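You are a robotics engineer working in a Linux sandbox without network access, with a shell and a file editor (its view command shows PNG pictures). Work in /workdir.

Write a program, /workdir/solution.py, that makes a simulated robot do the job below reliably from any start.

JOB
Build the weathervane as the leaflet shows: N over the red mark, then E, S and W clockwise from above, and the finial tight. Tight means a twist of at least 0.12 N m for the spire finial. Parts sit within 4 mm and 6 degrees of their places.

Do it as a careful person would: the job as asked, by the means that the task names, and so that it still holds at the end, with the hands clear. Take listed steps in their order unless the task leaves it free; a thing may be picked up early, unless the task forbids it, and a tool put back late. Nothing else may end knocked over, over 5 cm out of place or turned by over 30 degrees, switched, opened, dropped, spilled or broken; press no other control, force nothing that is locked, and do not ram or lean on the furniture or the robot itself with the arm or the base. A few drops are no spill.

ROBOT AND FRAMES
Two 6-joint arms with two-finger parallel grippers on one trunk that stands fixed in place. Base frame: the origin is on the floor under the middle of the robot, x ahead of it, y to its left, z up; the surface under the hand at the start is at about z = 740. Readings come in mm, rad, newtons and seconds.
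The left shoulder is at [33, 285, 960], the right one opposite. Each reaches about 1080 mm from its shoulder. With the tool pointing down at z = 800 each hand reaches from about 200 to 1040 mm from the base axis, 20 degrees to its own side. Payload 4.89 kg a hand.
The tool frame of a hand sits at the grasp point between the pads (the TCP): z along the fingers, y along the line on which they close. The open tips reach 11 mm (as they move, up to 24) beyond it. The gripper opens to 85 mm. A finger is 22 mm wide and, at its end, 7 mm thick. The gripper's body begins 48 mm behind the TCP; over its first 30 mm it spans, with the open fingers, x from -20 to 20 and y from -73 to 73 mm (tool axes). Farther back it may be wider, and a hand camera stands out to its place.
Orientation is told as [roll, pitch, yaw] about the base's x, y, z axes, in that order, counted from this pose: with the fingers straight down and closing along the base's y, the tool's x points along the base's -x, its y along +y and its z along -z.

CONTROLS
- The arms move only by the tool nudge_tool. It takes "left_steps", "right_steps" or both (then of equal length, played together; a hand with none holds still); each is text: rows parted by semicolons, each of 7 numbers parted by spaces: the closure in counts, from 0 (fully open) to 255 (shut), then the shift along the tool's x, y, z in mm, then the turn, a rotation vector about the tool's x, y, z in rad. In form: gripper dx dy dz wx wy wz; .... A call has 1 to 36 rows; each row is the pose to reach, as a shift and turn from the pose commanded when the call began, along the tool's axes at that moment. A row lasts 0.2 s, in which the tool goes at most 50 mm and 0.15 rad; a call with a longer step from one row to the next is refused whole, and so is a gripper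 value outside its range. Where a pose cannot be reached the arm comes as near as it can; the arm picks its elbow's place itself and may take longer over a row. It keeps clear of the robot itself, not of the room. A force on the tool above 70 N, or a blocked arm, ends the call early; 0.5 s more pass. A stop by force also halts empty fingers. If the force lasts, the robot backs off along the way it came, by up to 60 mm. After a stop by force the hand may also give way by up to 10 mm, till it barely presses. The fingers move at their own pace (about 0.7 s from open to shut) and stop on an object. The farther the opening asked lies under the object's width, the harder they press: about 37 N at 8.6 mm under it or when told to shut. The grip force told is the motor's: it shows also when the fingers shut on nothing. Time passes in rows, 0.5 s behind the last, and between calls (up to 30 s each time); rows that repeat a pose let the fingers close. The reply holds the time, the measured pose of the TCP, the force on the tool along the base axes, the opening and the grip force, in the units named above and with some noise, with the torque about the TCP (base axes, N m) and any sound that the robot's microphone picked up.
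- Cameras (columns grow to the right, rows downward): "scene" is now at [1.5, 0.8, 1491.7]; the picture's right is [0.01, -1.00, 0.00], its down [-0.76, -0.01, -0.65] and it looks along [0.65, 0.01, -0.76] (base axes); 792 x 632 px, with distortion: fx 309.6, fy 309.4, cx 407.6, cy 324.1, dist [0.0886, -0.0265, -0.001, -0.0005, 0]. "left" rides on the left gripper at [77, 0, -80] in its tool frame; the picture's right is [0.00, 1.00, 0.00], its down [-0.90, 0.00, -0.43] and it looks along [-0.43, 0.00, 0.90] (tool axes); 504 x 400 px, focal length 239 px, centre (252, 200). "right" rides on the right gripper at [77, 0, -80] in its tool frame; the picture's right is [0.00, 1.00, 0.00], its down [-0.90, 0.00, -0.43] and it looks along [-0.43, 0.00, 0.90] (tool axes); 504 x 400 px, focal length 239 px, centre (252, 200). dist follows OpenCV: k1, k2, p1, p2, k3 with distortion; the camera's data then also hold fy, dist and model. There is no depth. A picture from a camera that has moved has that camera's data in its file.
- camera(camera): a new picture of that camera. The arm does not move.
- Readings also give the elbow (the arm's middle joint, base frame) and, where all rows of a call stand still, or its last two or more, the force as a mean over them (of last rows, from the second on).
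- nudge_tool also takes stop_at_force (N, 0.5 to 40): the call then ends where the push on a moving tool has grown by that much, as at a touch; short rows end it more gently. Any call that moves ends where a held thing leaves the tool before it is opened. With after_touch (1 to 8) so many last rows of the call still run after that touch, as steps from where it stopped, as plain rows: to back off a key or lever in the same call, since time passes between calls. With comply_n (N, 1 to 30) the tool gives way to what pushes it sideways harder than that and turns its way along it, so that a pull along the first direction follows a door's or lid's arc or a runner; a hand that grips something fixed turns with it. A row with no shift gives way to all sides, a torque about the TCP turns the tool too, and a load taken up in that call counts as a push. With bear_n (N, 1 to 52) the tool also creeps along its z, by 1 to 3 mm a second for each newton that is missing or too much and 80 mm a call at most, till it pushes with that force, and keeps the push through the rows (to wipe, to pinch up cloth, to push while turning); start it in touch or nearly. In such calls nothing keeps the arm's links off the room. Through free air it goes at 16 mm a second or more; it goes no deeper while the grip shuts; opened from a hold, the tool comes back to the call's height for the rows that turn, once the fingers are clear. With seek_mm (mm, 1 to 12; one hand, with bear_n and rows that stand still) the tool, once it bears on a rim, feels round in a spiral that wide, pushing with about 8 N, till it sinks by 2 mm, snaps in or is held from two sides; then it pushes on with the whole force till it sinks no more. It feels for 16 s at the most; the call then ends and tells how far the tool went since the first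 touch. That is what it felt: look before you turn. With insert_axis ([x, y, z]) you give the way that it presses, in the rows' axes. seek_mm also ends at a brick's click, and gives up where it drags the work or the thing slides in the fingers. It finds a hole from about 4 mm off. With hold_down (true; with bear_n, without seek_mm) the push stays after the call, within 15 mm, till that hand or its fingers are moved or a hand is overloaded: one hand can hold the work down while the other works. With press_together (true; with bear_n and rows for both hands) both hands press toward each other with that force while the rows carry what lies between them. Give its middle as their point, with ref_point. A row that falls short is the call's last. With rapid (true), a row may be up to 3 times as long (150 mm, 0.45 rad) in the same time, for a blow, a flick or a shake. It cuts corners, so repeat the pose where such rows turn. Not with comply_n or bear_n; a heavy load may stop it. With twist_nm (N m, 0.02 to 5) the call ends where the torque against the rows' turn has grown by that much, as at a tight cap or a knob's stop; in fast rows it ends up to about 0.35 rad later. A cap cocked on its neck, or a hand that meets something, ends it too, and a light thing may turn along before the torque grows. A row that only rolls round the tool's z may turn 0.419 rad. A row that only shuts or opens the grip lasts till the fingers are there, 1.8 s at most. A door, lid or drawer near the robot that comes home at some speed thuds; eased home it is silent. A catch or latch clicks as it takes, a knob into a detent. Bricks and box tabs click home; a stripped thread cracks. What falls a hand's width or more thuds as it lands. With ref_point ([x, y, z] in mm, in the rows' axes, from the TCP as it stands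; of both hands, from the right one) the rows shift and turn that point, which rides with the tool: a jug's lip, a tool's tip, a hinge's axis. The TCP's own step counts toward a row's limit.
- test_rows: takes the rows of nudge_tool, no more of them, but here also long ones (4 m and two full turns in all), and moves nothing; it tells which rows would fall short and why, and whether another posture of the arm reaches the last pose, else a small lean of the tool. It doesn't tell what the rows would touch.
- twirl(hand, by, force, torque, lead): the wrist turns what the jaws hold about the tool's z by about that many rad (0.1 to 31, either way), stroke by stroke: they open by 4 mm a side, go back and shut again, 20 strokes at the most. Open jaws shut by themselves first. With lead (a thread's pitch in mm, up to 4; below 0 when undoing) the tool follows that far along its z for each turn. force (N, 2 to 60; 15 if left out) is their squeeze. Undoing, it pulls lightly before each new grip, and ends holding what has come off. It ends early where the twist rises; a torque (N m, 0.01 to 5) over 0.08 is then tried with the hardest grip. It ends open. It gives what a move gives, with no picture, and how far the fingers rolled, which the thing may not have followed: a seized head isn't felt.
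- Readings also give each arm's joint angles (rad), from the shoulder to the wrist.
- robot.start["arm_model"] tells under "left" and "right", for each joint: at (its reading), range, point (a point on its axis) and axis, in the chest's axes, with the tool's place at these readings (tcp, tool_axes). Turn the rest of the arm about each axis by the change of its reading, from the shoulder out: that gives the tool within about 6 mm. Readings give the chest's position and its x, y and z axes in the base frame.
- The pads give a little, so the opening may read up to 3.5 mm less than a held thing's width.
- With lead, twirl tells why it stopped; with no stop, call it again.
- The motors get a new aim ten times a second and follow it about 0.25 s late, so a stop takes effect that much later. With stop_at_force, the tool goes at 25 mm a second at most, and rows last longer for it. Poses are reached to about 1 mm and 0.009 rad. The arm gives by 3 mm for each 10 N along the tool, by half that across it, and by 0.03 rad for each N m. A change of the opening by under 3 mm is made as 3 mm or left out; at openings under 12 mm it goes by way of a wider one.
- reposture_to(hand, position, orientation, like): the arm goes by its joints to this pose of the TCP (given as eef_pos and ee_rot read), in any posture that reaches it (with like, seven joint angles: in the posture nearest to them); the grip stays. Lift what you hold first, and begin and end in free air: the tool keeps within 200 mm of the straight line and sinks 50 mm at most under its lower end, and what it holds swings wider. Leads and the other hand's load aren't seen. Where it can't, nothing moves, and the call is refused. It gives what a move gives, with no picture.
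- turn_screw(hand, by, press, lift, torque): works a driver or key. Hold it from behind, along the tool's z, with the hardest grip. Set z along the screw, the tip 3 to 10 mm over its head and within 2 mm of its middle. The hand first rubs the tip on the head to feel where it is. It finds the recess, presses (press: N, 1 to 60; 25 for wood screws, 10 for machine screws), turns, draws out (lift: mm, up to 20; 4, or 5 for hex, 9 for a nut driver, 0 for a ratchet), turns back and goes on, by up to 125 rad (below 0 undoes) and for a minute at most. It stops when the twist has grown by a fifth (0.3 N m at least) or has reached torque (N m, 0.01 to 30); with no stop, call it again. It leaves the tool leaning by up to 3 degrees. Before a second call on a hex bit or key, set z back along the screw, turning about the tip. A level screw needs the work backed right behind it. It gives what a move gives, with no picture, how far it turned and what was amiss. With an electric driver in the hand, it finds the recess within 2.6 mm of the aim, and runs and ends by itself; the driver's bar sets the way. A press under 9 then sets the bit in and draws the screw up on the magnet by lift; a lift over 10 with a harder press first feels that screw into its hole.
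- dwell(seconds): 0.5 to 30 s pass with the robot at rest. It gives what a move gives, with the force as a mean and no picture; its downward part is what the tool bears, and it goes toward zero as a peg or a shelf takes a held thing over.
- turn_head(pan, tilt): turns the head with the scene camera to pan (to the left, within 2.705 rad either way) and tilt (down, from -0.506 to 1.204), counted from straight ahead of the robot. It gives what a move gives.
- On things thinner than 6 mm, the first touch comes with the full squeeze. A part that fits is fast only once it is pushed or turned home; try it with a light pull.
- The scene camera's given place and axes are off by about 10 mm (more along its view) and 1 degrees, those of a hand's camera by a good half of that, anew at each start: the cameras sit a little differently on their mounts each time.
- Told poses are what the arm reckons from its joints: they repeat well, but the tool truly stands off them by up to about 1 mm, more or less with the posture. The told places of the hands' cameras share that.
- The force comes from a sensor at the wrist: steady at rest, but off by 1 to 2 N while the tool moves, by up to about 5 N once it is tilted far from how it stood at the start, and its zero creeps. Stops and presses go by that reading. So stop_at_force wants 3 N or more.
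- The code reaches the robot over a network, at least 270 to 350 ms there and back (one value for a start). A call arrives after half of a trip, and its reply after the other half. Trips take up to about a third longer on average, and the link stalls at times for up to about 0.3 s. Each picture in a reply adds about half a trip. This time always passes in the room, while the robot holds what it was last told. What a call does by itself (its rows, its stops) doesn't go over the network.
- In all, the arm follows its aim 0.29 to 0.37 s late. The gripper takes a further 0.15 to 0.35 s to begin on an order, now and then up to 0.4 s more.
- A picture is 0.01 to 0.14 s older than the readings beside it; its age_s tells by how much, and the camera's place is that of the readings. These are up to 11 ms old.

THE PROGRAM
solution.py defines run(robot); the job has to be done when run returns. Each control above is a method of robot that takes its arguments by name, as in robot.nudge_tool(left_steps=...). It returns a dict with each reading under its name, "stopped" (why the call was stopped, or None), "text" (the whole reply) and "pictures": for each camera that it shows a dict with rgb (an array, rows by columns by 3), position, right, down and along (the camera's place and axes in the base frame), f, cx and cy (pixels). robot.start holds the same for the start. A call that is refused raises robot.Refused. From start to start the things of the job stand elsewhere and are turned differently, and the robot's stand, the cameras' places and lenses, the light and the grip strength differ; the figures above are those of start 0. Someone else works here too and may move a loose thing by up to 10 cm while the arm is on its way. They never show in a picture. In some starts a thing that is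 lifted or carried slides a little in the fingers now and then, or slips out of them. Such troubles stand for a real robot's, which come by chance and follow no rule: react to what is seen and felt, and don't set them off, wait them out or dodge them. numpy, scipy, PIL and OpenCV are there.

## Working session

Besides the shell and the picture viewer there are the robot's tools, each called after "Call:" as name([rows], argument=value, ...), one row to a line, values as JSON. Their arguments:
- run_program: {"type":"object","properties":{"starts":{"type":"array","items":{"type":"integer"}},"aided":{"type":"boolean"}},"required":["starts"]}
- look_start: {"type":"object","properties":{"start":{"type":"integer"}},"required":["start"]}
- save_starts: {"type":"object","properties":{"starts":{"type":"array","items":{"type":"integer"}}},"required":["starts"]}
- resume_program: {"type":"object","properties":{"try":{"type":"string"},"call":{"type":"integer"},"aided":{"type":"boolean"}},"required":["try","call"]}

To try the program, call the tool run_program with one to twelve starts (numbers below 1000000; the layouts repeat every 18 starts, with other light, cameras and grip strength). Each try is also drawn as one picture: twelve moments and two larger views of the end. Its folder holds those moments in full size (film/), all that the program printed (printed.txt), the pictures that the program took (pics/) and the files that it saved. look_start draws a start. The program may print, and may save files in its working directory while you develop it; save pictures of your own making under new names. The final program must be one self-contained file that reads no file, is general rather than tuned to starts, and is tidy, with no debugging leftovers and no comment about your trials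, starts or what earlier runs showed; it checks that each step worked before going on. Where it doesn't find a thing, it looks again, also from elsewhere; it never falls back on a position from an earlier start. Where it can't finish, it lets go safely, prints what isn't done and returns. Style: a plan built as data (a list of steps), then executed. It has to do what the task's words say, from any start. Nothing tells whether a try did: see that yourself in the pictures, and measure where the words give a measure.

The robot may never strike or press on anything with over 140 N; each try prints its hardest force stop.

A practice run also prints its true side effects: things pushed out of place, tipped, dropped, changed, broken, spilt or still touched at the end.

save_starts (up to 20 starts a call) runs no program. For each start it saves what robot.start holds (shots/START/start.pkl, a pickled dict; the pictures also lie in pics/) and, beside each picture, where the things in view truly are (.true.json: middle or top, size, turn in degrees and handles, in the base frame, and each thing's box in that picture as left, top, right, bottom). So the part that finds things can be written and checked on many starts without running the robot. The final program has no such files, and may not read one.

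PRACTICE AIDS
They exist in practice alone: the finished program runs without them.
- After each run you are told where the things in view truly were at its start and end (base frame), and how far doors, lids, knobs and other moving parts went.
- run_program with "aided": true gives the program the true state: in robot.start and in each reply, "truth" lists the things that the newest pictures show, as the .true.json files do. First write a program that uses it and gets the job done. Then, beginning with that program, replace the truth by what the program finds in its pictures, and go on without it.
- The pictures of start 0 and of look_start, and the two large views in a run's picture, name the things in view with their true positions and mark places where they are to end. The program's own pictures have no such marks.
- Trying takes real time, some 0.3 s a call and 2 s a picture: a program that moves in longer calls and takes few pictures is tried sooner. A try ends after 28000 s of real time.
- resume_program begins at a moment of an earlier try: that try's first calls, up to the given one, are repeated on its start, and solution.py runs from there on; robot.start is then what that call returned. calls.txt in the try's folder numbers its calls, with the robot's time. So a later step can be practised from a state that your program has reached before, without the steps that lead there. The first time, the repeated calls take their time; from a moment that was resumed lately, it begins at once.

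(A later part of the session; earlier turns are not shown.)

```bash
cd /workdir/dev; cat s3*.py s0_dev.py
```

```text
# ---------------------------------------------------------------- pictures

MOUNT = shift(77, 0, -80.4) @ turn("y", -25.49) @ turn("z", 90)
PADS = shift(z=10)
Thing = namedtuple("Thing", "shape frame")
Outline = namedtuple("Outline", "points pixels normals paints")


def ramp(values, low, high):
    return np.clip((values - low) / (high - low), 0, 1)


class Camera:
    """What is learnt of a hand camera: its offset from the told place, and the table's colour in it."""

    def __init__(self):
        self.correction = np.eye(4)
        self.tone = np.zeros(3, np.float32)

    def balance(self, views):
        spots = np.array(list(product(range(400, 1000, 15), range(-500, 500, 15), [TABLE])))
        colours = np.log(np.vstack([view.read(view.smooth, spots)[view.sees(spots)] for view in views]) + 6)
        self.tone = np.median(colours - colours[:, 1:2], axis=0) + np.median(colours[:, 1])


class View:
    """A picture of a hand camera, with the hand's pose and opening at that moment."""

    def __init__(self, picture, camera, tcp, gap):
        self.smooth = cv2.GaussianBlur(picture["rgb"].astype(np.float32), (0, 0), 0.6)
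        self.size = np.array(self.smooth.shape[1::-1])
        self.focal = picture["f"]
        self.centre = np.array([picture["cx"], picture["cy"]]) - 0.5
        axes = np.c_[picture["right"], picture["down"], picture["along"]]
        self.tool = pose(axes @ MOUNT[:3, :3].T, tcp)
        self.camera = camera
        self.hand = [Thing(hand_shape(round(gap)), self.tool)]

    @property
    def frame(self):
        return self.tool @ MOUNT @ self.camera.correction

    def project(self, local):
        """Pixels of points in the camera's frame."""
        return local[..., :2] / np.maximum(local[..., 2:], 5) * self.focal + self.centre

    def pixels(self, points):
        return self.project(carried(inverse(self.frame), points))

    def rays(self, pixels):
        return unit(np.c_[(pixels - self.centre) / self.focal, np.ones(len(pixels))]) @ self.frame[:3, :3].T

    def read(self, image, points):
        columns, rows = np.clip(self.pixels(points).round(), 0, self.size - 1).astype(int).T
        return image[rows, columns]

    def sees(self, points):
        return self.read(self.open, points) > 0

    def cover(self, things):
        """The pixels that the things' solids cover, for each paint."""
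        masks = np.zeros((len(PAINTS), *self.size[::-1]), np.uint8)
        for shape, frame in things:
            for solid in shape.solids:
                local = carried(inverse(self.frame) @ frame, solid.points)
                if local[:, 2].max() > 20:
                    corners = cv2.convexHull(self.project(local).round().astype(np.int32))
                    cv2.fillConvexPoly(masks[PAINTS.index(solid.paint)], corners, 1)
        return masks

    @property
    def open(self):
        """The pixels that show the room rather than the hand."""
        hidden = cv2.dilate(self.cover(self.hand).max(0), np.ones((5, 5)))
        return np.pad(1 - hidden[1:-1, 1:-1], 1)

    @cached_property
    def paints(self):
        """For each paint and pixel, how much the pixel looks like that paint, from 0 to 1."""
        r, light, b = np.moveaxis(np.log(self.smooth + 6) - self.camera.tone, 2, 0)
        warm, yellow = r - light, light - b
        green = ramp(-warm, 0.14, 0.28) * ramp(yellow, -0.2, -0.1)
        red = ramp(warm - 1.2 * yellow, 0.25, 0.45)
        copper = ramp(warm - 0.7 * yellow, 0.05, 0.12) * ramp(warm, 0.14, 0.22) * (1 - red)
        brass = ramp(yellow - warm, 0.08, 0.18) * ramp(yellow, 0.12, 0.22) * (1 - green)
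        plain = np.clip(1 - green - red - copper - brass, 0, 1)
        dark = plain * ramp(-light, 0.5, 0.8) * ramp(-warm - yellow, -0.4, -0.25)
        wood = (plain - dark) * ramp(warm + yellow, 0.08, 0.18)
        grey = plain - dark - wood
        around = cv2.medianBlur(self.smooth[:, :, 1].astype(np.uint8), 81) + 6.0
        white = grey * ramp(0.3 * np.log(np.maximum((self.smooth[:, :, 1] + 6) / around, 1)) - yellow, 0.04, 0.075)
        steel = grey * ramp(-warm - yellow, 0.05, 0.12) * ramp(-light, -0.1, 0.1)
        sheet = grey * ramp(-yellow, 0.02, 0.05) * ramp(light, -0.3, -0.1)
        ink = cv2.morphologyEx(self.smooth[:, :, 1], cv2.MORPH_BLACKHAT, np.ones((7, 7))) > 20
        paper = cv2.morphologyEx(sheet, cv2.MORPH_CLOSE, np.ones((9, 9)))
        paper *= ramp(cv2.GaussianBlur(paper * ink, (0, 0), 20), 0.005, 0.02)
        closed = cv2.morphologyEx(light, cv2.MORPH_CLOSE, np.ones((31, 31)))
        hole = ramp(closed - light, 0.25, 0.55) * ramp(-light, 0.6, 1.0)
        return np.array([wood, copper * (1 - hole / 2), brass, green, red, dark, white, steel, paper, hole],
                        np.float32)

    def evidence(self, others):
        """What speaks for and against each paint; nothing where the hand or other things are seen."""
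        masks = np.array([cv2.dilate(mask, np.ones((5, 5))) for mask in self.cover(others)])
        return (self.paints - 0.3) * self.open * (1 - np.minimum(2 * (masks * self.paints).max(0), 1))

    def cast(self, things, pixels):
        """For each pixel the distance to the first solid of the things, and that solid."""
        rays = self.rays(pixels)
        depth, first = np.full(len(rays), np.inf), np.full(len(rays), None)
        for shape, frame in (*self.hand, *things):
            eye, local = carried(inverse(frame), self.frame[:3, 3]), rays @ frame[:3, :3]
            for solid in shape.in_line(eye, local):
                entry = solid.entry(eye, local)
                first[entry < depth] = solid
                depth = np.minimum(depth, entry)
        return depth, first

    def outline(self, thing, others):
        """Visible points of the thing's outlines, with their outward normals in the picture."""
        to_camera = inverse(self.frame) @ thing.frame
        eye = inverse(to_camera)[:3, 3]
        points, normals, solids = [], [], []
        for solid in thing.shape.solids:
            local = carried(to_camera, solid.points)
            if local[:, 2].min() < 10 or not solid.shows(eye):
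                continue
            pixels = self.project(local)
            a = cv2.convexHull(pixels.astype(np.float32), returnPoints=False)[:, 0]
            b = np.roll(a, -1)
            lengths = np.linalg.norm(pixels[b] - pixels[a], axis=1)
            ends = np.cumsum(lengths)
            marks = np.arange(1, ends[-1], max(2, ends[-1] / 250))
            edge = np.searchsorted(ends, marks)
            share = ((ends[edge] - marks) / lengths[edge])[:, None]
            points.append(solid.points[a[edge]] * share + solid.points[b[edge]] * (1 - share))
            normals.append(unit(pixels[b[edge]] - pixels[a[edge]])[:, ::-1] * (1, -1))
            solids += [solid] * len(edge)
        if not solids:
            return None
        points, normals, solids = np.vstack(points), np.vstack(normals), np.array(solids)
        pixels = self.project(carried(to_camera, points))
        depth, met = self.cast([thing, *others], np.vstack([pixels - 0.4 * normals, pixels + 2 * normals]))
        count = len(points)
        keep = (met[:count] == solids) & [not b or b.paint != a.paint for a, b in zip(solids, met[count:])]
        keep &= ((depth[count:] > np.linalg.norm(points - eye, axis=1) - 6)
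                 | [s.facing is not None for s in solids])
        keep &= ((pixels > 3) & (pixels < self.size - 4)).all(1)
        paints = np.array([PAINTS.index(s.paint) for s in solids])
        return Outline(points[keep], pixels[keep], normals[keep], paints[keep]) if keep.any() else None

    def edges(self, line, reach):
        """How far along its normal each outline point's edge lies, and how clear that edge is."""
        steps = np.arange(-reach - 3, reach + 3.1, 0.5)
        spots = (line.pixels[:, None] + line.normals[:, None] * steps[:, None]).astype(np.float32)
        colour = cv2.remap(self.smooth, spots, None, cv2.INTER_CUBIC, borderMode=cv2.BORDER_REPLICATE)
        change = colour[:, 7:-5] - colour[:, 5:-7]
        grey = change.mean(2, keepdims=True)
        strength = np.sqrt(grey[..., 0] ** 2 + 4 * ((change - grey) ** 2).sum(2))
        columns, rows = np.moveaxis(np.clip(spots.round(), 0, self.size - 1).astype(int), 2, 0)
        paint = self.paints[line.paints[:, None], rows, columns]
        inside = np.maximum(paint[:, 2:-10], paint[:, 4:-8])
        trust = 0.1 + np.clip(inside - np.minimum(paint[:, 9:-3], paint[:, 12:]), 0, 1)
        steps, each = steps[6:-6], np.arange(len(spots))
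        peak = (strength[:, 1:-1] >= np.maximum(strength[:, :-2], strength[:, 2:]))
        merit = (np.sqrt(strength) * trust * np.exp(-(steps / reach) ** 2))[:, 1:-1] * peak
        best = 1 + merit.argmax(1)
        before, top, after = (strength[each, best + k] for k in (-1, 0, 1))
        offset = steps[best] + 0.25 * np.clip((before - after) / np.minimum(before - 2 * top + after, -1e-6), -1, 1)
        return offset, peak.any(1) * ramp(top, 0, 8) ** 2 * np.minimum(2 * trust[each, best], 1)


@lru_cache(maxsize=None)
def hand_shape(gap, camera=False):
    boxes = hand_boxes(gap) if camera else np.delete(hand_boxes(gap), (3, 4, 5), axis=0)
    return Shape([Solid(corners, "dark") for corners in box_corners(boxes)], 3.0)


# ---------------------------------------------------------------- fitting

def fit(thing, views, others, slack, pivot=None, reaches=(6, 4, 3, 2), camera=None):
    """The pose that lays the thing's outlines on the pictures' edges, and the share of them that match.

    slack holds the expected shifts and turns along the pivot's axes. A given camera is calibrated too.
    Blur may shift all edges outwards or inwards, which is fitted along with the pose.
    """
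    shape, frame = thing
    pivot = frame @ shift(*shape.middle) if pivot is None else pivot
    stiffness = 1 / np.r_[slack[:3], np.radians(slack[3:]), 8, 8, 8, 0.012, 0.012, 0.012, 0.5] ** 2
    moved, matched = np.zeros(6), 0.0
    for reach in reaches:
        rows = []
        for view in views:
            line = view.outline(Thing(shape, frame), others)
            if line:
                local = carried(inverse(view.frame) @ frame, line.points)
                pull = np.c_[line.normals, -(line.normals * local[:, :2]).sum(1) / local[:, 2]]
                pull *= view.focal / local[:, 2:]
                to_pivot = inverse(pivot @ screw(moved)) @ view.frame
                along = pull @ to_pivot[:3, :3].T
                mount = -np.c_[pull, np.cross(local, pull)] * (view.camera is camera)
                rows.append(np.c_[along, np.cross(carried(to_pivot, local), along), mount, np.ones(len(local)),
                                  np.transpose(view.edges(line, reach))])
        if not rows:
            return frame, 0.0
        slopes, offsets, clarity = np.split(np.vstack(rows), (13, 14), axis=1)
        offsets, clarity = offsets[:, 0], clarity[:, 0]
        so_far = np.r_[moved, unscrew(camera.correction) if camera else np.zeros(6), 0]
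        step = np.zeros(13)
        for scale in reach / np.array([2, 2, 3, 4, 4, 4]):
            weights = 0.25 * clarity / (1 + ((offsets - slopes @ step) / scale) ** 2)
            step = np.linalg.solve(slopes.T @ (slopes * weights[:, None]) + np.diag(stiffness),
                                   slopes.T @ (weights * offsets) - stiffness * so_far)
        moved = unscrew(screw(moved) @ screw(step[:6]))
        frame = screw(unscrew(pivot @ screw(moved) @ inverse(pivot) @ thing.frame))
        if camera:
            camera.correction = camera.correction @ screw(step[6:12])
        matched = np.mean(clarity * (abs(offsets - slopes @ step) < 1.2))
    return frame, matched


def exposure(thing, view, others):
    """How well the view shows each point of the thing's skin."""
    points, normals = carried(thing.frame, thing.shape.skin[0]), thing.shape.skin[1] @ thing.frame[:3, :3].T
    sight = view.frame[:3, 3] - points
    in_front = view.cast([thing, *others], view.pixels(points))[0] > np.linalg.norm(sight, axis=1) - 8
    return np.maximum((unit(sight) * normals).sum(1), 0) * view.sees(points) * in_front


def support(thing, views, others, least=0.05):
    """The share of the thing's visible skin that shows its paint; less if under the least share is in view."""
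    points, paints = carried(thing.frame, thing.shape.skin[0]), thing.shape.skin[2]
    seen = total = 0.0
    for view in views:
        weights = exposure(thing, view, others)
        seen += weights @ view.read(np.moveaxis(view.paints, 0, 2), points)[np.arange(len(points)), paints]
        total += weights.sum()
    return seen / max(total, least * len(points))


def scores(shape, frames, clues):
    """For each pose, how much the clues (pairs of view and evidence) speak for the shape standing so."""
    points, normals, paints = shape.skin
    result = np.zeros(len(frames))
    for view, evidence in clues:
        relative = (inverse(view.frame) @ frames).astype(np.float32)
        x, y, z = np.moveaxis(relative[:, :3, :3] @ points.T + relative[:, :3, 3:], 1, 0)
        zoom = np.float32(view.focal) / np.maximum(z, 5)
        columns, rows = (np.clip(a * zoom + np.float32(c + 0.5), 0, n - 1).astype(np.int32)
                         for a, c, n in zip((x, y), view.centre, view.size))
        sight = -np.einsum("nji,nj->ni", relative[:, :3, :3], relative[:, :3, 3]) - shape.middle
        result += (np.maximum(unit(sight) @ normals.T, 0) * evidence[paints, rows, columns]).sum(1)
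    return result


def jiggled(frames, middle, spread, random):
    """The poses shifted and turned at random about a point of theirs, along the room's axes."""
    steps = random.normal(size=(len(frames), 6)) * spread
    result = frames.copy()
    result[:, :3, :3] = Rotation.from_rotvec(steps[:, 3:], degrees=True).as_matrix() @ frames[:, :3, :3]
    result[:, :3, 3] += steps[:, :3] + (frames - result)[:, :3, :3] @ middle
    return result


def anneal(shape, frames, clues, spread):
    """The best pose that grows out of the given ones by ever finer random changes, and its score."""
    random = np.random.default_rng(0)
    for share in (1, 0.7, 0.5, 0.35, 0.25, 0.15, 0.1):
        frames = frames[np.argsort(-scores(shape, frames, clues))[:20]]
        quarters = [frames[:3] @ shift(*shape.middle) @ turn("z", a) @ shift(*-shape.middle) for a in (90, 180, 270)]
        parents = np.repeat(np.vstack([frames, *quarters]), 10, axis=0)
        frames = np.vstack([frames, *quarters, jiggled(parents, shape.middle, share * np.array(spread), random)])
    final = scores(shape, frames, clues)
    return frames[final.argmax()], final.max()


def sightings(shape, clues, spots, count):
    """The spots of a grid where most views show the paint of the shape's first solid."""
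    solid = shape.solids[0]
    flat = spots.reshape(-1, 3)
    votes = sum(view.read(evidence[PAINTS.index(solid.paint)], flat) for view, evidence in clues)
    blur = solid.radius / 3 / np.linalg.norm(spots[1, 0, 0] - spots[0, 0, 0])
    votes = cv2.GaussianBlur(np.maximum(votes, 0).reshape(spots.shape[:3]), (0, 0), blur).ravel()
    found = []
    while len(found) < count and votes.max() > 0.1:
        found.append(flat[votes.argmax()])
        votes[np.linalg.norm((flat - found[-1])[:, :2], axis=1) < max(30, solid.radius)] = 0
    return found


def bore_seen(globe, views):
    """The globe's pose with its bore on the dark spot that the views show; None if they show none."""
    shape, frame = globe
    centred = frame @ shift(*shape.middle)
    count = np.arange(2000)
    heights, angles = count / 1000 - 0.9995, count * np.pi * (3 - np.sqrt(5))
    axes = np.c_[np.sqrt(1 - heights[:, None] ** 2) * np.c_[np.cos(angles), np.sin(angles)], heights]
    apart = np.degrees(np.arccos(np.clip(axes @ axes.T, -1, 1)))
    core, rim = apart < 11, (apart > 21) & (apart < 30)
    spot = core / core.sum(1, keepdims=True) - 3 * rim / rim.sum(1, keepdims=True)
    votes, clearest = np.zeros((2, len(axes)))
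    for view, end in product(views, (1, -1)):
        points = centred[:3, 3] + end * axes * (shape.middle[2] - 1)
        square = ramp(end * (unit(view.frame[:3, 3] - points) * axes).sum(1), 0.35, 0.55)
        dark = np.where(view.sees(points), view.read(view.paints[PAINTS.index("hole")], points), 1)
        clearest = np.maximum(clearest, square * (spot @ dark))
        votes += square * view.sees(points) * (np.maximum(spot @ dark, 0) - 0.2)
    best = votes.argmax()
    note("bore", votes[best], clearest[best])  # dev
    if votes[best] < 0.3 or clearest[best] < 0.65:
        return None
    axis = np.maximum(votes - 0.6 * votes[best], 0) * (apart[best] < 15) @ axes
    return pointed(centred, axis * np.sign(axis @ frame[:3, 2])) @ shift(*-shape.middle)


def measured(load, views, others):
    """A held thing with its pose in the hand as the views show it, the first being that hand's own.

    It can slide and turn between the pads. One view cannot tell how far off it is, so with only one a slide is
    taken to have gone downwards.
    """
    (shape, held), tool = load, views[0].tool
    shown, whole = (exposure(Thing(shape, tool @ held), views[0], hiding).sum() for hiding in (others, []))
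    if shown < 0.6 * whole:
        note("load hidden")  # dev
        return load
    pads = tool @ PADS @ turn("y", np.degrees(np.arctan2(-tool[2, 0], -tool[2, 2])))
    sideways = 0.7 if len(views) == 1 else 5

    def refined(start):
        pivot = pose(pads[:3, :3], carried(start, shape.middle))
        frame, matched = fit(Thing(shape, start), views, others, (sideways, 0.3, 3, 0.3, 3, 0.3), pivot,
                             (10, 6, 4, 3, 2))
        slide = unscrew(inverse(pads) @ frame @ inverse(tool @ held) @ pads)
        unlikely = abs(slide[0]) / sideways / 40 + abs(slide[2]) / 400 + abs(slide[4]) / 9
        return matched * support(Thing(shape, frame), views, others) - unlikely, frame

    merit, frame = refined(tool @ held)
    note("load", len(views), merit, unscrew(inverse(pads) @ frame @ inverse(tool @ held) @ pads) * [1, 1, 1, 57, 57, 57])  # dev
    slides = np.array([shift(x, 0, z) @ turn("y", angle)
                       for angle in range(-60, 61, 5) for x in range(-12, 13, 3) for z in range(-9, 19, 2)])
    starts = pads @ slides @ inverse(pads) @ tool @ held
    order = np.argsort(-scores(shape, starts, [(view, view.evidence(others)) for view in views]))
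    for start in starts[np.r_[order[slides[order, 0, 3] == 0][:4:2], order[:9:3]]]:
        better, other = refined(start)
        if better > max(merit + 0.03, 0.35) and np.dot(difference(other, frame), (2, 1)) > 5:
            merit, frame = better, other
            note("  slid", merit, unscrew(inverse(pads) @ frame @ inverse(tool @ held) @ pads) * [1, 1, 1, 57, 57, 57])  # dev
    return Thing(shape, inverse(tool) @ frame)

import pickle, time, re, base64
np.set_printoptions(precision=1, suppress=True, linewidth=200)
VERBOSE = False
TRUTH = {}
LOG = []
SHOTS = []
NAMES={'foot':'weathervane foot','large globe':'large globe','hub':'compass hub','small globe':'small globe','ring':'nylon bearing ring','arrow':'wind arrow','N':'north arm','E':'east arm','S':'south arm','W':'west arm','finial':'spire finial','globe board':'globe board','letter board':'letter board','leaflet':'weathervane leaflet'}
def note(*a):
    t = ' '.join('%.2f' % x if isinstance(x, (float, np.floating)) else str(x) for x in a)
    LOG.append(t)
    with open('log.txt', 'a') as f: f.write('[%d] %s\n' % (len(SHOTS) - 1, t))
def keep(arm, reply):
    TRUTH.update({t['name']: t for t in reply.get('truth') or []})
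    p = dict(reply['pictures'][arm.hand]); p.update(hand=arm.hand, tool=arm.tool, gap=arm.gap, tag='', truth=dict(TRUTH), correction=arm.camera.correction, tone=arm.camera.tone, load=arm.load and arm.load.frame, frames=dict(DEV['builder'].bench.frames), table=DEV['builder'].bench.table, mounted=list(DEV['builder'].bench.mounted))
    p['rgb'] = None
    SHOTS.append(p)
    with open('shots.pkl', 'ab') as f: pickle.dump(p, f)
DEV = {}
def against(n, f):
    t = TRUTH.get(NAMES[n])
    if not t: return '%s@%s' % (n, f[:3, 3])
    P = SHAPES[n].points; c = (P.min(0) + P.max(0)) / 2
    return '%s d%s tilt %.0f/%d yaw %.1f' % (n, carried(f, c) - t['centre'], angle_between(f[:3, 2], UP), t['tilt'], wrapped(heading(f[:3, 0]) - t['yaw'], 90 if n == 'hub' else 360) if n not in GLOBES + ('ring', 'finial') else 0)
```

```bash
cd /workdir/dev; cat s4*.py s5*.py
```

```text
# ---------------------------------------------------------------- arms

SIDE = {"left": 1, "right": -1}
FULL_GAP = 85.0
Skeleton = namedtuple("Skeleton", "roll spare balls")


def arm_skeleton(hand, tool, strict=True):
    """The wrist's roll in rad, the reach to spare and balls (x, y, z, radius) that cover the arm.

    None if the pose is out of reach, unless the arm is known to be there.
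    """
    side = SIDE[hand]
    base = np.array([60.0, 420.0 * side, 960.0])
    pointing = tool[:3, 2]
    wrist = tool[:3, 3] - 242 * pointing
    radius = np.linalg.norm((wrist - base)[:2])
    swing = np.radians(heading(wrist - base)) + side * np.arcsin(134 / max(radius, 134))
    ahead = np.array([np.cos(swing), np.sin(swing), 0.0])
    across = np.cross(UP, ahead)
    link = unit(np.cross(pointing, across))
    knuckle = wrist - 100 * link
    out, high = (knuckle - base) @ ahead, knuckle[2] - base[2]
    span = np.hypot(out, high)
    level = np.cross(link, pointing)
    roll = np.arctan2(np.cross(level, tool[:3, 1]) @ pointing, level @ tool[:3, 1])
    if strict and not (radius > 200 and abs(pointing @ across) < 0.95 and 220 < span < 816.9 and abs(roll) < 2.9):
        return None
    rise = np.arctan2(high, out) + np.arccos(min(1, (425 ** 2 + span ** 2 - 392 ** 2) / (850 * span)))
    inward = -side * across
    elbow = base + 425 * (np.cos(rise) * ahead + np.sin(rise) * UP)
    links = ((base + 138 * inward, elbow + 138 * inward, 70, 8),
             (elbow + 150 * inward, elbow, 70, 4),
             (elbow, knuckle - 127 * inward, 52, 10),
             (knuckle - 140 * inward, knuckle, 52, 5),
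             (knuckle - 15 * link, wrist, 52, 4),
             (wrist - 15 * pointing, wrist + 95 * pointing, 48, 4))
    return Skeleton(roll, 818 - span, np.vstack([np.c_[np.linspace(a, b, n), np.full(n, r)] for a, b, r, n in links]))


def tip_reach(gap):
    """How far the finger tips stand beyond the TCP at this opening."""
    return 24 - 13 * min(1.0, max(gap, 0.0) / FULL_GAP) ** 2.4


def hand_boxes(gap):
    """Boxes (low corner, high corner) that cover the hand, in the tool frame."""
    tip, half = tip_reach(gap), gap / 2
    boxes = [((-20, -27, -64), (20, 27, -48)), ((-20, -43, -110), (20, 43, -62)),
             ((-38, -38, -150), (38, 38, -100)), ((-53, -19, -122), (-27, 19, -81)),
             ((62, -13, -114), (92, 13, -81)), ((35, -6, -125), (66, 6, -98))]
    finger = [((-11, half, tip - 38), (11, half + 7.5, tip)),
              ((-8, half, tip - 44), (8, half + 15, tip - 5)),
              ((-16, half + 1, tip - 58), (16, half + 20, tip - 36)),
              ((-16, half + 10, tip - 62), (16, half + 33, tip - 42)),
              ((-20, 8 + half / 3, -95), (20, 60 + half / 3, tip - 56))]
    boxes += finger + [((a[0], -b[1], a[2]), (b[0], -a[1], b[2])) for a, b in finger]
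    return np.array(boxes, float)


def box_corners(boxes):
    picks = np.array(list(product((0, 1), repeat=3)))
    return boxes[:, picks, np.arange(3)]


class Obstacles:
    """What an arm has to keep clear of: the things, the table, the walls beyond it and the other arm."""

    def __init__(self, things, floor=-np.inf, table=None, other_arm=None):
        self.points = np.vstack([np.zeros((1, 3))] + [carried(frame, shape.surface) for shape, frame in things])
        self.tree = cKDTree(self.points)
        self.floor = floor
        self.table = table
        self.other_arm = other_arm

    def beside(self, hand, tool):
        """The same obstacles, with the other arm at this pose."""
        result = copy(self)
        result.other_arm = arm_skeleton(hand, tool, False).balls
        return result

    def to_boxes(self, frame, boxes):
        """The distance from each box to the nearest thing or the table, up to 25 mm."""
        corners = box_corners(boxes)
        least = np.minimum(carried(frame, corners)[:, :, 2].min(1) - self.floor, 25)
        low, high = corners.min((0, 1)) - 25, corners.max((0, 1)) + 25
        near = self.tree.query_ball_point(carried(frame, (low + high) / 2), np.linalg.norm(high - low) / 2)
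        local = carried(inverse(frame), self.points[near])
        local = local[((local > low) & (local < high)).all(1)]
        if len(local):
            outside = np.maximum(np.maximum(boxes[:, :1] - local, local - boxes[:, 1:]), 0)
            least = np.minimum(least, np.sqrt((outside ** 2).sum(2).min(1)))
        return least

    def to_arm(self, hand, tool):
        """The arm's clearance less a margin; minus infinity where it cannot reach."""
        skeleton = arm_skeleton(hand, tool)
        if skeleton is None:
            return -np.inf
        balls = skeleton.balls
        things = np.minimum(self.tree.query(balls[:, :3], distance_upper_bound=120)[0], balls[:, 2] - TABLE)
        things = (things - balls[:, 3]).min()
        balls = np.vstack([balls, np.c_[carried(tool, [(0, 0, -45), (20, 0, -100)]), (80, 80)]])
        low, high = np.array([-200, self.table[0, 1] - 150]), self.table[1] + 25
        walls = (np.minimum(balls[:, :2] - low, high - balls[:, :2]) - balls[:, 3:]).min()
        trunk = (np.linalg.norm(balls[-15:, :2], axis=1) - balls[-15:, 3]).min() - 170
        apart = np.linalg.norm(balls[:, None, :3] - self.other_arm[:, :3], axis=2)
        apart = (apart - balls[:, 3:] - self.other_arm[:, 3]).min()
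        return min(things - 8, walls, trunk, apart - 15, skeleton.spare)

    def clearances(self, hand, tool, gap, load=None):
        """The clearances of the arm, of each of the hand's boxes and of the load's."""
        arm = self.to_arm(hand, tool)
        if arm == -np.inf:
            return np.array([arm])
        carrying = self.to_boxes(tool @ load.frame, load.shape.boxes) if load else []
        return np.r_[arm, self.to_boxes(tool, hand_boxes(gap)), carrying]

    def tightness(self, hand, tools, gap):
        """A cost that grows as the hand passes closer to things; infinite where it is too close."""
        least = 25.0
        for tool in tools:
            least = np.minimum(least, self.clearances(hand, tool, gap))
            if least.min() < 1:
                return np.inf
        return np.sum(20 / least - 0.8)

    def way(self, hand, start, goal, gap, load, room):
        """The shortest of some ways between two poses that leaves this much room, as a list of poses; or None."""
        def exits(tool):
            lifts = [(0, 0, height) for height in (880, 950, 1020, 1090, 1160)]
            lifts += [(x, y, 1060) for x, y in ((150, 0), (-150, 0), (0, 150), (0, -150))]
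            return [tool @ shift(z=-85)] + [shift(x, y, height - tool[2, 3]) @ tool
                                            for x, y, height in lifts if height > tool[2, 3] + 10]

        groups = [[start, goal], exits(start),
                  [pose(tool[:3, :3], (600, 150 * SIDE[hand], 1100)) for tool in (start, goal, tool_pose(UP))],
                  exits(goal)]
        stops = [tool for group in groups for tool in group]
        margins = [self.clearances(hand, tool, gap, load) - 1 for tool in (start, goal)]

        def clear(tool):
            """Near its ends a way may be as tight as they are."""
            eased = [margin + room / 150 * np.dot(difference(end, tool), (1, 2)) for end, margin in zip(stops, margins)]
            return (self.clearances(hand, tool, gap, load) > np.minimum(np.minimum(*eased), room)).all()

        @lru_cache(maxsize=None)
        def leg(a, b):
            poses = route(hand, stops[a], stops[b], 15)
            if poses and all(map(clear, poses)):
                poses = route(hand, stops[a], stops[b])
                return poses and poses + poses[-1:]
            return None

        def legs(picks):
            return list(zip(picks, picks[1:]))

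        bounds = np.cumsum([len(group) for group in groups])
        ways = [[0, *filter(None, picks), 1] for picks in product(*([0, *range(*span)] for span in legs(bounds)))]
        for way in sorted(ways, key=lambda w: sum(np.linalg.norm((stops[a] - stops[b])[:3, 3]) + 20 for a, b in legs(w))):
            if leg(*way[:2]) and leg(*way[-2:]) and all(leg(*ends) for ends in legs(way)):
                return [tool for ends in legs(way) for tool in leg(*ends)]
        return None


def backed(hand, tool, distance):
    """The tool drawn back along its fingers by so much, or as far as the arm reaches."""
    tools = (tool @ shift(z=-back) for back in np.linspace(distance, 0, 6))
    return next((other for other in tools if arm_skeleton(hand, other)), tool)


def route(hand, start, goal, step=45.0):
    """Poses along a straight line, turning the way round that the wrist allows; None if none does."""
    swing = unscrew(pose(goal[:3, :3] @ start[:3, :3].T))[3:]
    for spin in (0, -np.sign(swing[2]) * 2 * np.pi):
        def at(share):
            rotation = Rotation.from_rotvec(spin * share * UP) * Rotation.from_rotvec(swing * share)
            return pose(rotation.as_matrix() @ start[:3, :3], start[:3, 3] + share * (goal - start)[:3, 3])
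        fastest = max(difference(at(s), at(s + 0.05))[1] for s in np.arange(0, 1, 0.05)) * 20
        count = max(1, int(np.ceil(max(difference(start, goal)[0] / step, fastest / 7.8))))
        poses = [at((i + 1) / count) for i in range(count)]
        skeletons = [arm_skeleton(hand, p) for p in poses]
        if all(skeletons) and np.all(np.abs(np.diff([s.roll for s in skeletons])) < 1):
            return poses
    return None


class Arm:
    """One arm: its readings, its camera, what it holds, and its elementary moves."""

    def __init__(self, robot, hand):
        self.robot = robot
        self.hand = hand
        self.readings = robot.start
        self.aim = self.tool
        self.closure = 0
        self.camera = Camera()
        self.load = None
        self.sure = np.eye(4)
        self.width = 0.0
        self.misses = 0

    @property
    def tool(self):
        rotation = Rotation.from_euler("xyz", self.readings[self.hand + "_ee_rot"]).as_matrix()
        return pose(rotation, self.readings[self.hand + "_eef_pos"]) @ turn("y", 180)

    @property
    def gap(self):
        return self.readings[self.hand + "_finger_gap"]

    @property
    def force(self):
        return np.array(self.readings[self.hand + "_wrist_force"])

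    @property
    def grip(self):
        return Grip(0, inverse(self.load.frame), self.width)

    @property
    def slid(self):
        """Whether the held part seems to have moved between the pads since its place there was last sure."""
        distance, angle = difference(inverse(self.sure) @ PADS, inverse(self.load.frame) @ PADS)
        return distance > 2.5 or angle > 4.5

    def call(self, control, **arguments):
        """Uses one of the robot's controls and returns its reply."""
        try:
            return getattr(self.robot, control)(**arguments)
        except self.robot.Refused as refusal:
            raise Trouble(f"{control} was refused: {refusal}") from refusal

    def play(self, poses, **options):
        """Runs through the poses; returns why the arm was stopped, or None."""
        while poses:
            steps = [unscrew(inverse(self.aim) @ p) for p in poses[:20]]
            rows = "; ".join(" ".join([str(self.closure)] + [f"{v:.5f}" for v in s]) for s in steps)
            self.readings = self.call("nudge_tool", **{self.hand + "_steps": rows}, **options)
            self.aim, poses = poses[len(steps) - 1], poses[len(steps):]
            off, askew = difference(self.aim, self.tool)
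            if self.load and self.gap < max(self.width - 4, self.width / 2):
                note(self.hand, "LOST", self.gap, self.tool[:3, 3], self.readings["stopped"])  # dev
                self.aim, self.load = self.tool, None
                raise Trouble("the part left the fingers")
            if self.readings["stopped"] or off > 8 or askew > 3:
                note(self.hand, "stop", re.sub("; the commanded.*|stopped in | .(left|right) hand.|on the tool changed.*", "", self.readings["stopped"] or ""), unscrew(inverse(self.aim) @ self.tool)[:3], self.force)  # dev
                self.aim = self.tool
                return self.readings["stopped"] or "the arm fell short"
            if not options and not poses:
                self.aim = between(self.aim, self.tool, 0.25)
        return None

    def follow(self, poses):
        """Runs through the poses in free air, and goes back a little the same way if it is stopped."""
        passed = [self.aim, *poses]
        stopped = self.play(poses)
        if stopped:
            reached = np.argmin([np.dot(difference(tool, self.tool), (1, 2)) for tool in passed])
            for tool in passed[:max(reached, 1)][:-4:-1]:
                self.line(tool, 15)
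            raise Trouble(f"the {self.hand} arm was stopped on its way: {stopped}")

    def line(self, goal, step=30.0, **options):
        distance, angle = difference(self.aim, goal)
        count = max(1, int(np.ceil(max(distance / step, angle / 7.8))))
        return self.play([between(self.aim, goal, (i + 1) / count) for i in range(count)] + [goal], **options)

    def rest(self):
        """The force on the tool, as a mean at a standstill."""
        self.readings = self.call("dwell", seconds=0.5)
        return self.force

    def set_gap(self, gap):
        self.closure = int(np.clip(round(255 * (1 - gap / FULL_GAP)), 0, 255))
        self.play([self.aim])

    def twirl(self, angle, **options):
        """Turns what is between the fingers along its thread by so many rad; returns why it stopped, or None."""
        self.readings = self.call("twirl", hand=self.hand, by=angle, lead=PITCH * np.sign(angle), **options)
        note("twirl", angle, self.readings["stopped"], self.readings.get("fingers rolled"), self.tool[:3, 3], self.force, self.gap)  # dev
        self.aim = self.tool
        return self.readings["stopped"]

    def let_go(self):
        """Opens the fingers and draws them back."""
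        self.load = None
        self.set_gap(opening(self.width) - 4)
        self.line(backed(self.hand, self.aim, 50), stop_at_force=15)

    def view(self):
        picture = self.call("camera", camera=self.hand)
        keep(self, picture)  # dev
        return View(picture["pictures"][self.hand], self.camera, self.tool[:3, 3], self.gap)


# ---------------------------------------------------------------- the bench

FAIR, GOOD = 0.3, 0.55
LOOSE, ON_TABLE = (5, 5, 5, 8, 8, 8), (20, 20, 0.3, 0.01, 0.01, 5)
AT_REST, ON_MAST = (1.5, 1.5, 0.1, 0.01, 0.01, 0.3), (0.6, 0.6, 0.15, 0.8, 0.8, 1.5)
UPRIGHT = [np.eye(4)]
ANYHOW = UPRIGHT + [turn("x", 90), turn("x", -90), turn("y", 90), turn("y", -90), turn("x", 180)]


@lru_cache(maxsize=None)
def telltale(name):
    """The solids by which a thing is sought. What a board's pegs hold tells its ends apart."""
    if name not in FLAT[1:]:
        return SHAPES[name]
    return Shape(SHAPES[name].solids[:1]
                 + [SHAPES[names[0]].solids[0].placed(place) for names, place in STOCK.get(name, ())])


def levelled(name, frame):
    """The pose with the last errors taken out if the thing is seen to stand on the table or on a board."""
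    middle = SHAPES[name].middle
    for other in symmetries(name):
        level = pointed(frame @ other @ shift(*middle), UP) @ shift(*-middle)
        for floor in (TABLE, TABLE + 18):
            if abs(level[2, 3] - floor) < 2 and difference(level, frame @ other)[1] < (7 if name in GLOBES else 3):
                return shift(z=floor - level[2, 3]) @ level
    return frame


class Bench:
    """Where the things on the table are, as far as the pictures have shown it."""

    def __init__(self):
        self.frames = {}
        self.mounted = []
        self.last_seen = {}
        self.mirages = []
        self.table = np.array([[250.0, -540.0], [1030.0, 540.0]])

    def find_edges(self, views):
        """Moves the bounds of the table top, which begin at a safe guess, to where its colour ends."""
        for end, axis, lines in ((1, 0, range(950, 1400, 4)), (1, 1, range(480, 850, 4)),
                                 (0, 0, range(100, 500, 4)), (0, 1, range(-900, -450, 4))):
            along = range(400, 1000, 10) if axis else range(-300, 500, 10)
            spots = np.array(list(product(lines, along, [TABLE])))[:, [axis, 1 - axis, 2]]
            outward = np.eye(3)[axis] * (12 if end else -12)
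            steps, counts = np.zeros((2, len(spots)))
            for view in views:
                r, light, b = np.moveaxis(np.log(cv2.blur(view.smooth, (3, 3)) + 6) - view.camera.tone, 2, 0)
                table = np.exp(-((r - b) / 0.08) ** 2 - (light / 0.6) ** 2)
                seen = view.sees(spots - outward) & view.sees(spots + outward)
                steps += seen * (view.read(table, spots - outward) - view.read(table, spots + outward))
                counts += seen
            contrast = steps.reshape(len(lines), -1).sum(1) / (counts.reshape(len(lines), -1).sum(1) + 10)
            if contrast.max() > 0.2:
                self.table[end, axis] = lines[contrast.argmax()]

    def disbelieve(self, name):
        """Forgets a part that a close look did not show, and distrusts what looks like it there."""
        self.mirages.append((name, carried(self.frames.pop(name), SHAPES[name].middle)))

    def credible(self, name, frame):
        """Whether a part may be at this pose: not on the leaflet, whose drawings look like parts, nor at a mirage."""
        middle = carried(frame, SHAPES[name].middle)
        beside = (SHAPES["leaflet"].solids[0].planes @ inverse(self.frames["leaflet"]) @ np.r_[middle, 1]).max()
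        return beside > 9 and all(other != name or np.linalg.norm(middle - place) > 12 for other, place in self.mirages)

    def things(self, but=(), changed=()):
        frames = {**self.frames, **dict(changed)}
        return [Thing(SHAPES[name], frame) for name, frame in frames.items() if name not in but]

    def moved(self, name, frame):
        """The poses that change if a thing stands so: the foot carries what is mounted on it."""
        riders = self.mounted if name == "foot" else []
        return {name: frame, **{rider: frame @ inverse(self.frames[name]) @ self.frames[rider] for rider in riders}}

    def enter(self, name, frame):
        """Takes note of a thing's pose, and that the table reaches at least as far as a thing that stands flat."""
        self.frames.update(self.moved(name, frame))
        self.last_seen[name] = carried(frame, SHAPES[name].middle)
        if name in FLAT:
            corners = np.vstack([carried(frame, SHAPES[name].points)[:, :2], self.table])
            self.table = np.array([corners.min(0), corners.max(0)])

    def refine(self, name, frame, views, but=(), slack=None):
        """The fitted pose, and how well it explains the pictures, from 0 to 1.

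        With a given slack the thing is expected there, so that less of it has to be in view.
        """
        changed, least = self.moved(name, frame), 0.05 if slack else 0.2
        slack = slack or (ON_TABLE if name in FLAT else LOOSE)
        reaches = (24, 24, 16, 12, 8, 5, 3, 2) if name in FLAT[1:] else (6, 4, 3, 2)
        others = self.things([name, *but], changed)
        frame, matched = fit(Thing(SHAPES[name], frame), views, others, slack, reaches=reaches)
        if name not in FLAT and not self.credible(name, frame):
            return frame, 0.0
        hiding = self.things([name, *but, *STOCK], changed)
        return frame, matched * support(Thing(telltale(name), frame), views, hiding, least)

    def update(self, name, views, slack=None):
        """Fits a thing anew to fresh views, trying other postures too where there is doubt; tells whether it is there."""
        frame, merit = self.refine(name, self.frames[name], views, slack=slack)
        note("update", len(views), merit, np.array(difference(frame, self.frames[name])), against(name, frame))  # dev
        if merit < GOOD and not slack and name not in GLOBES:
            clues = [(view, view.evidence(self.things([name, *STOCK]))) for view in views]
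            middle = carried(frame, SHAPES[name].middle)
            for start in self.settle(name, middle, clues, ANYHOW)[:3]:
                other, better = self.refine(name, start, views)
                note("  other", better, np.array(difference(other, frame)), against(name, other))  # dev
                better -= 0.03 + np.linalg.norm(carried(other, SHAPES[name].middle) - middle) / 200
                if better > merit:
                    frame, merit = other, better
        if merit > FAIR:
            self.enter(name, levelled(name, frame))
        return merit > FAIR

    def check(self, views):
        """Forgets the parts that are gone from their places, and follows the larger things to their new ones."""
        for name in [name for name in self.frames if name not in self.mounted]:
            frame, merit = self.refine(name, self.frames[name], views)
            note("check", merit, against(name, frame))  # dev
            if merit > FAIR and difference(frame, self.frames[name])[0] > 4:
                self.enter(name, frame)
            if merit < GOOD and name in FLAT:
                self.find([name], views, least=merit + 0.1)
            elif merit < FAIR:
                del self.frames[name]

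    def free_spots(self):
        """Some spots of the table in easy reach that are far from everything."""
        spots = np.array(list(product(range(420, 860, 20), range(-440, 460, 20), [TABLE])))
        tree = cKDTree(np.vstack([carried(frame, shape.surface)[:, :2] for shape, frame in self.things()]))
        room = np.minimum(tree.query(spots[:, :2])[0], np.minimum(spots[:, :2] - self.table[0],
                                                                    self.table[1] - spots[:, :2]).min(1))
        chosen = []
        for _ in range(4):
            chosen.append(spots[room.argmax()])
            room[np.linalg.norm(spots - chosen[-1], axis=1) < 120] = 0
        return chosen

    def places(self, names, clues):
        """Where to try for such things: on their pegs, on the build, and where their paint is seen."""
        shape, flat = telltale(names[0]), names[0] in FLAT
        homes = [(board, place) for board in STOCK for held, place in STOCK[board] if names[0] in held]
        homes += [(step.on, step.place) for step in PLAN if step.part in names and step.part in self.last_seen]
        places = [carried(self.frames[base] @ place, shape.middle) for base, place in homes if base in self.frames]
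        axes = [np.arange(low, high, 10 if flat else 4) for low, high in self.table.T]
        heights = TABLE + np.array([shape.middle[2]] if flat else (6, 18, 30, 42, 54))
        spots = np.stack(np.meshgrid(*axes, heights, indexing="ij"), axis=3)
        return places + [spot for spot in sightings(shape, clues, spots, 3 if flat else 8)
                         if all(np.linalg.norm(spot - place) > 25 for place in places)]

    def settle(self, name, place, clues, postures):
        """The pose near a place that the clues speak for most, for each posture; a board's both ways round."""
        shape = telltale(name)
        size = shape.solids[0].radius
        spread = (size / 8, size / 8, 0, 0, 0, 8) if name in FLAT else (4, 4, 4, 7, 7, 10)
        random = np.random.default_rng(0)
        found = []
        for posture in UPRIGHT if name in FLAT else postures:
            frames = np.array([shift(*place) @ turn("z", yaw) @ posture @ shift(*-shape.middle)
                               for yaw in range(0, 360, 6)])
            frames = jiggled(np.repeat(frames, 12, axis=0), shape.middle, spread, random)
            found.append(anneal(shape, frames, clues, spread))
        best = [frame for frame, _ in sorted(found, key=lambda pair: -pair[1])]
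        return best + [best[0] @ turn("z", 180)] if name in STOCK else best

    def find(self, names, views, postures=UPRIGHT, least=FAIR):
        """Looks all over the table for things that resemble each other; returns those that it found."""
        clues = [(view, view.evidence(self.things([*names, *STOCK]))) for view in views]
        tries = [[max((self.refine(name, frame, views, names)
                       for frame in self.settle(name, place, clues, postures)[:3]), key=lambda pair: pair[1])
                  for name in names] for place in self.places(names, clues)]
        parts = Obstacles(self.things([*names, *FLAT]))
        rows, taken = [], []
        for row in sorted(tries, key=lambda row: -max(merit for _, merit in row)):
            best = np.argmax([merit for _, merit in row])
            points = carried(row[best][0], SHAPES[names[best]].surface[::5])
            if all(np.mean(tree.query(points)[0] < 4) < 0.3 for tree in (parts.tree, *taken)):
                rows.append(row)
                taken.append(cKDTree(points))
        merits = np.array([[merit for _, merit in row] for row in rows]).reshape(-1, len(names))
        found = {names[k]: rows[i][k][0] for i, k in zip(*linear_sum_assignment(-merits)) if merits[i, k] > least}
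        for name, frame in found.items():
            self.enter(name, frame)
        note("find", names, merits.max(0) if merits.size else None, [against(n, f) for n, f in found.items()])  # dev
        return found


def read_letter(frame, views):
    """Which letter the arm at this pose bears; None if no view shows it from the side."""
    view = max(views, key=lambda v: abs(unit(v.frame[:3, 3] - carried(frame, (64, 0, 27))) @ frame[:3, 1]))
    spots = np.array(list(product(range(45, 84), [0], range(12, 48))), float)
    seen = view.sees(carried(frame, spots))
    if abs(unit(view.frame[:3, 3] - carried(frame, (64, 0, 27))) @ frame[:3, 1]) < 0.4 or seen.mean() < 0.8:
        return None
    drawn = {name: np.any([solid.holds(spots) for solid in SHAPES[name].solids], axis=0) for name in LETTERS}
    likeness = {name: max(np.corrcoef(drawn[name][seen], -np.log(6 + view.read(
        view.smooth[:, :, 1], carried(frame, spots[seen] + (dx, 0, dz)))))[0, 1]
        for dx, dz in product(range(-2, 3), range(-3, 4))) for name in LETTERS}
    note("letter", (100 * np.array(list(likeness.values()))).astype(int))  # dev
    return max(likeness, key=likeness.get) if max(likeness.values()) > 0.45 else None
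```

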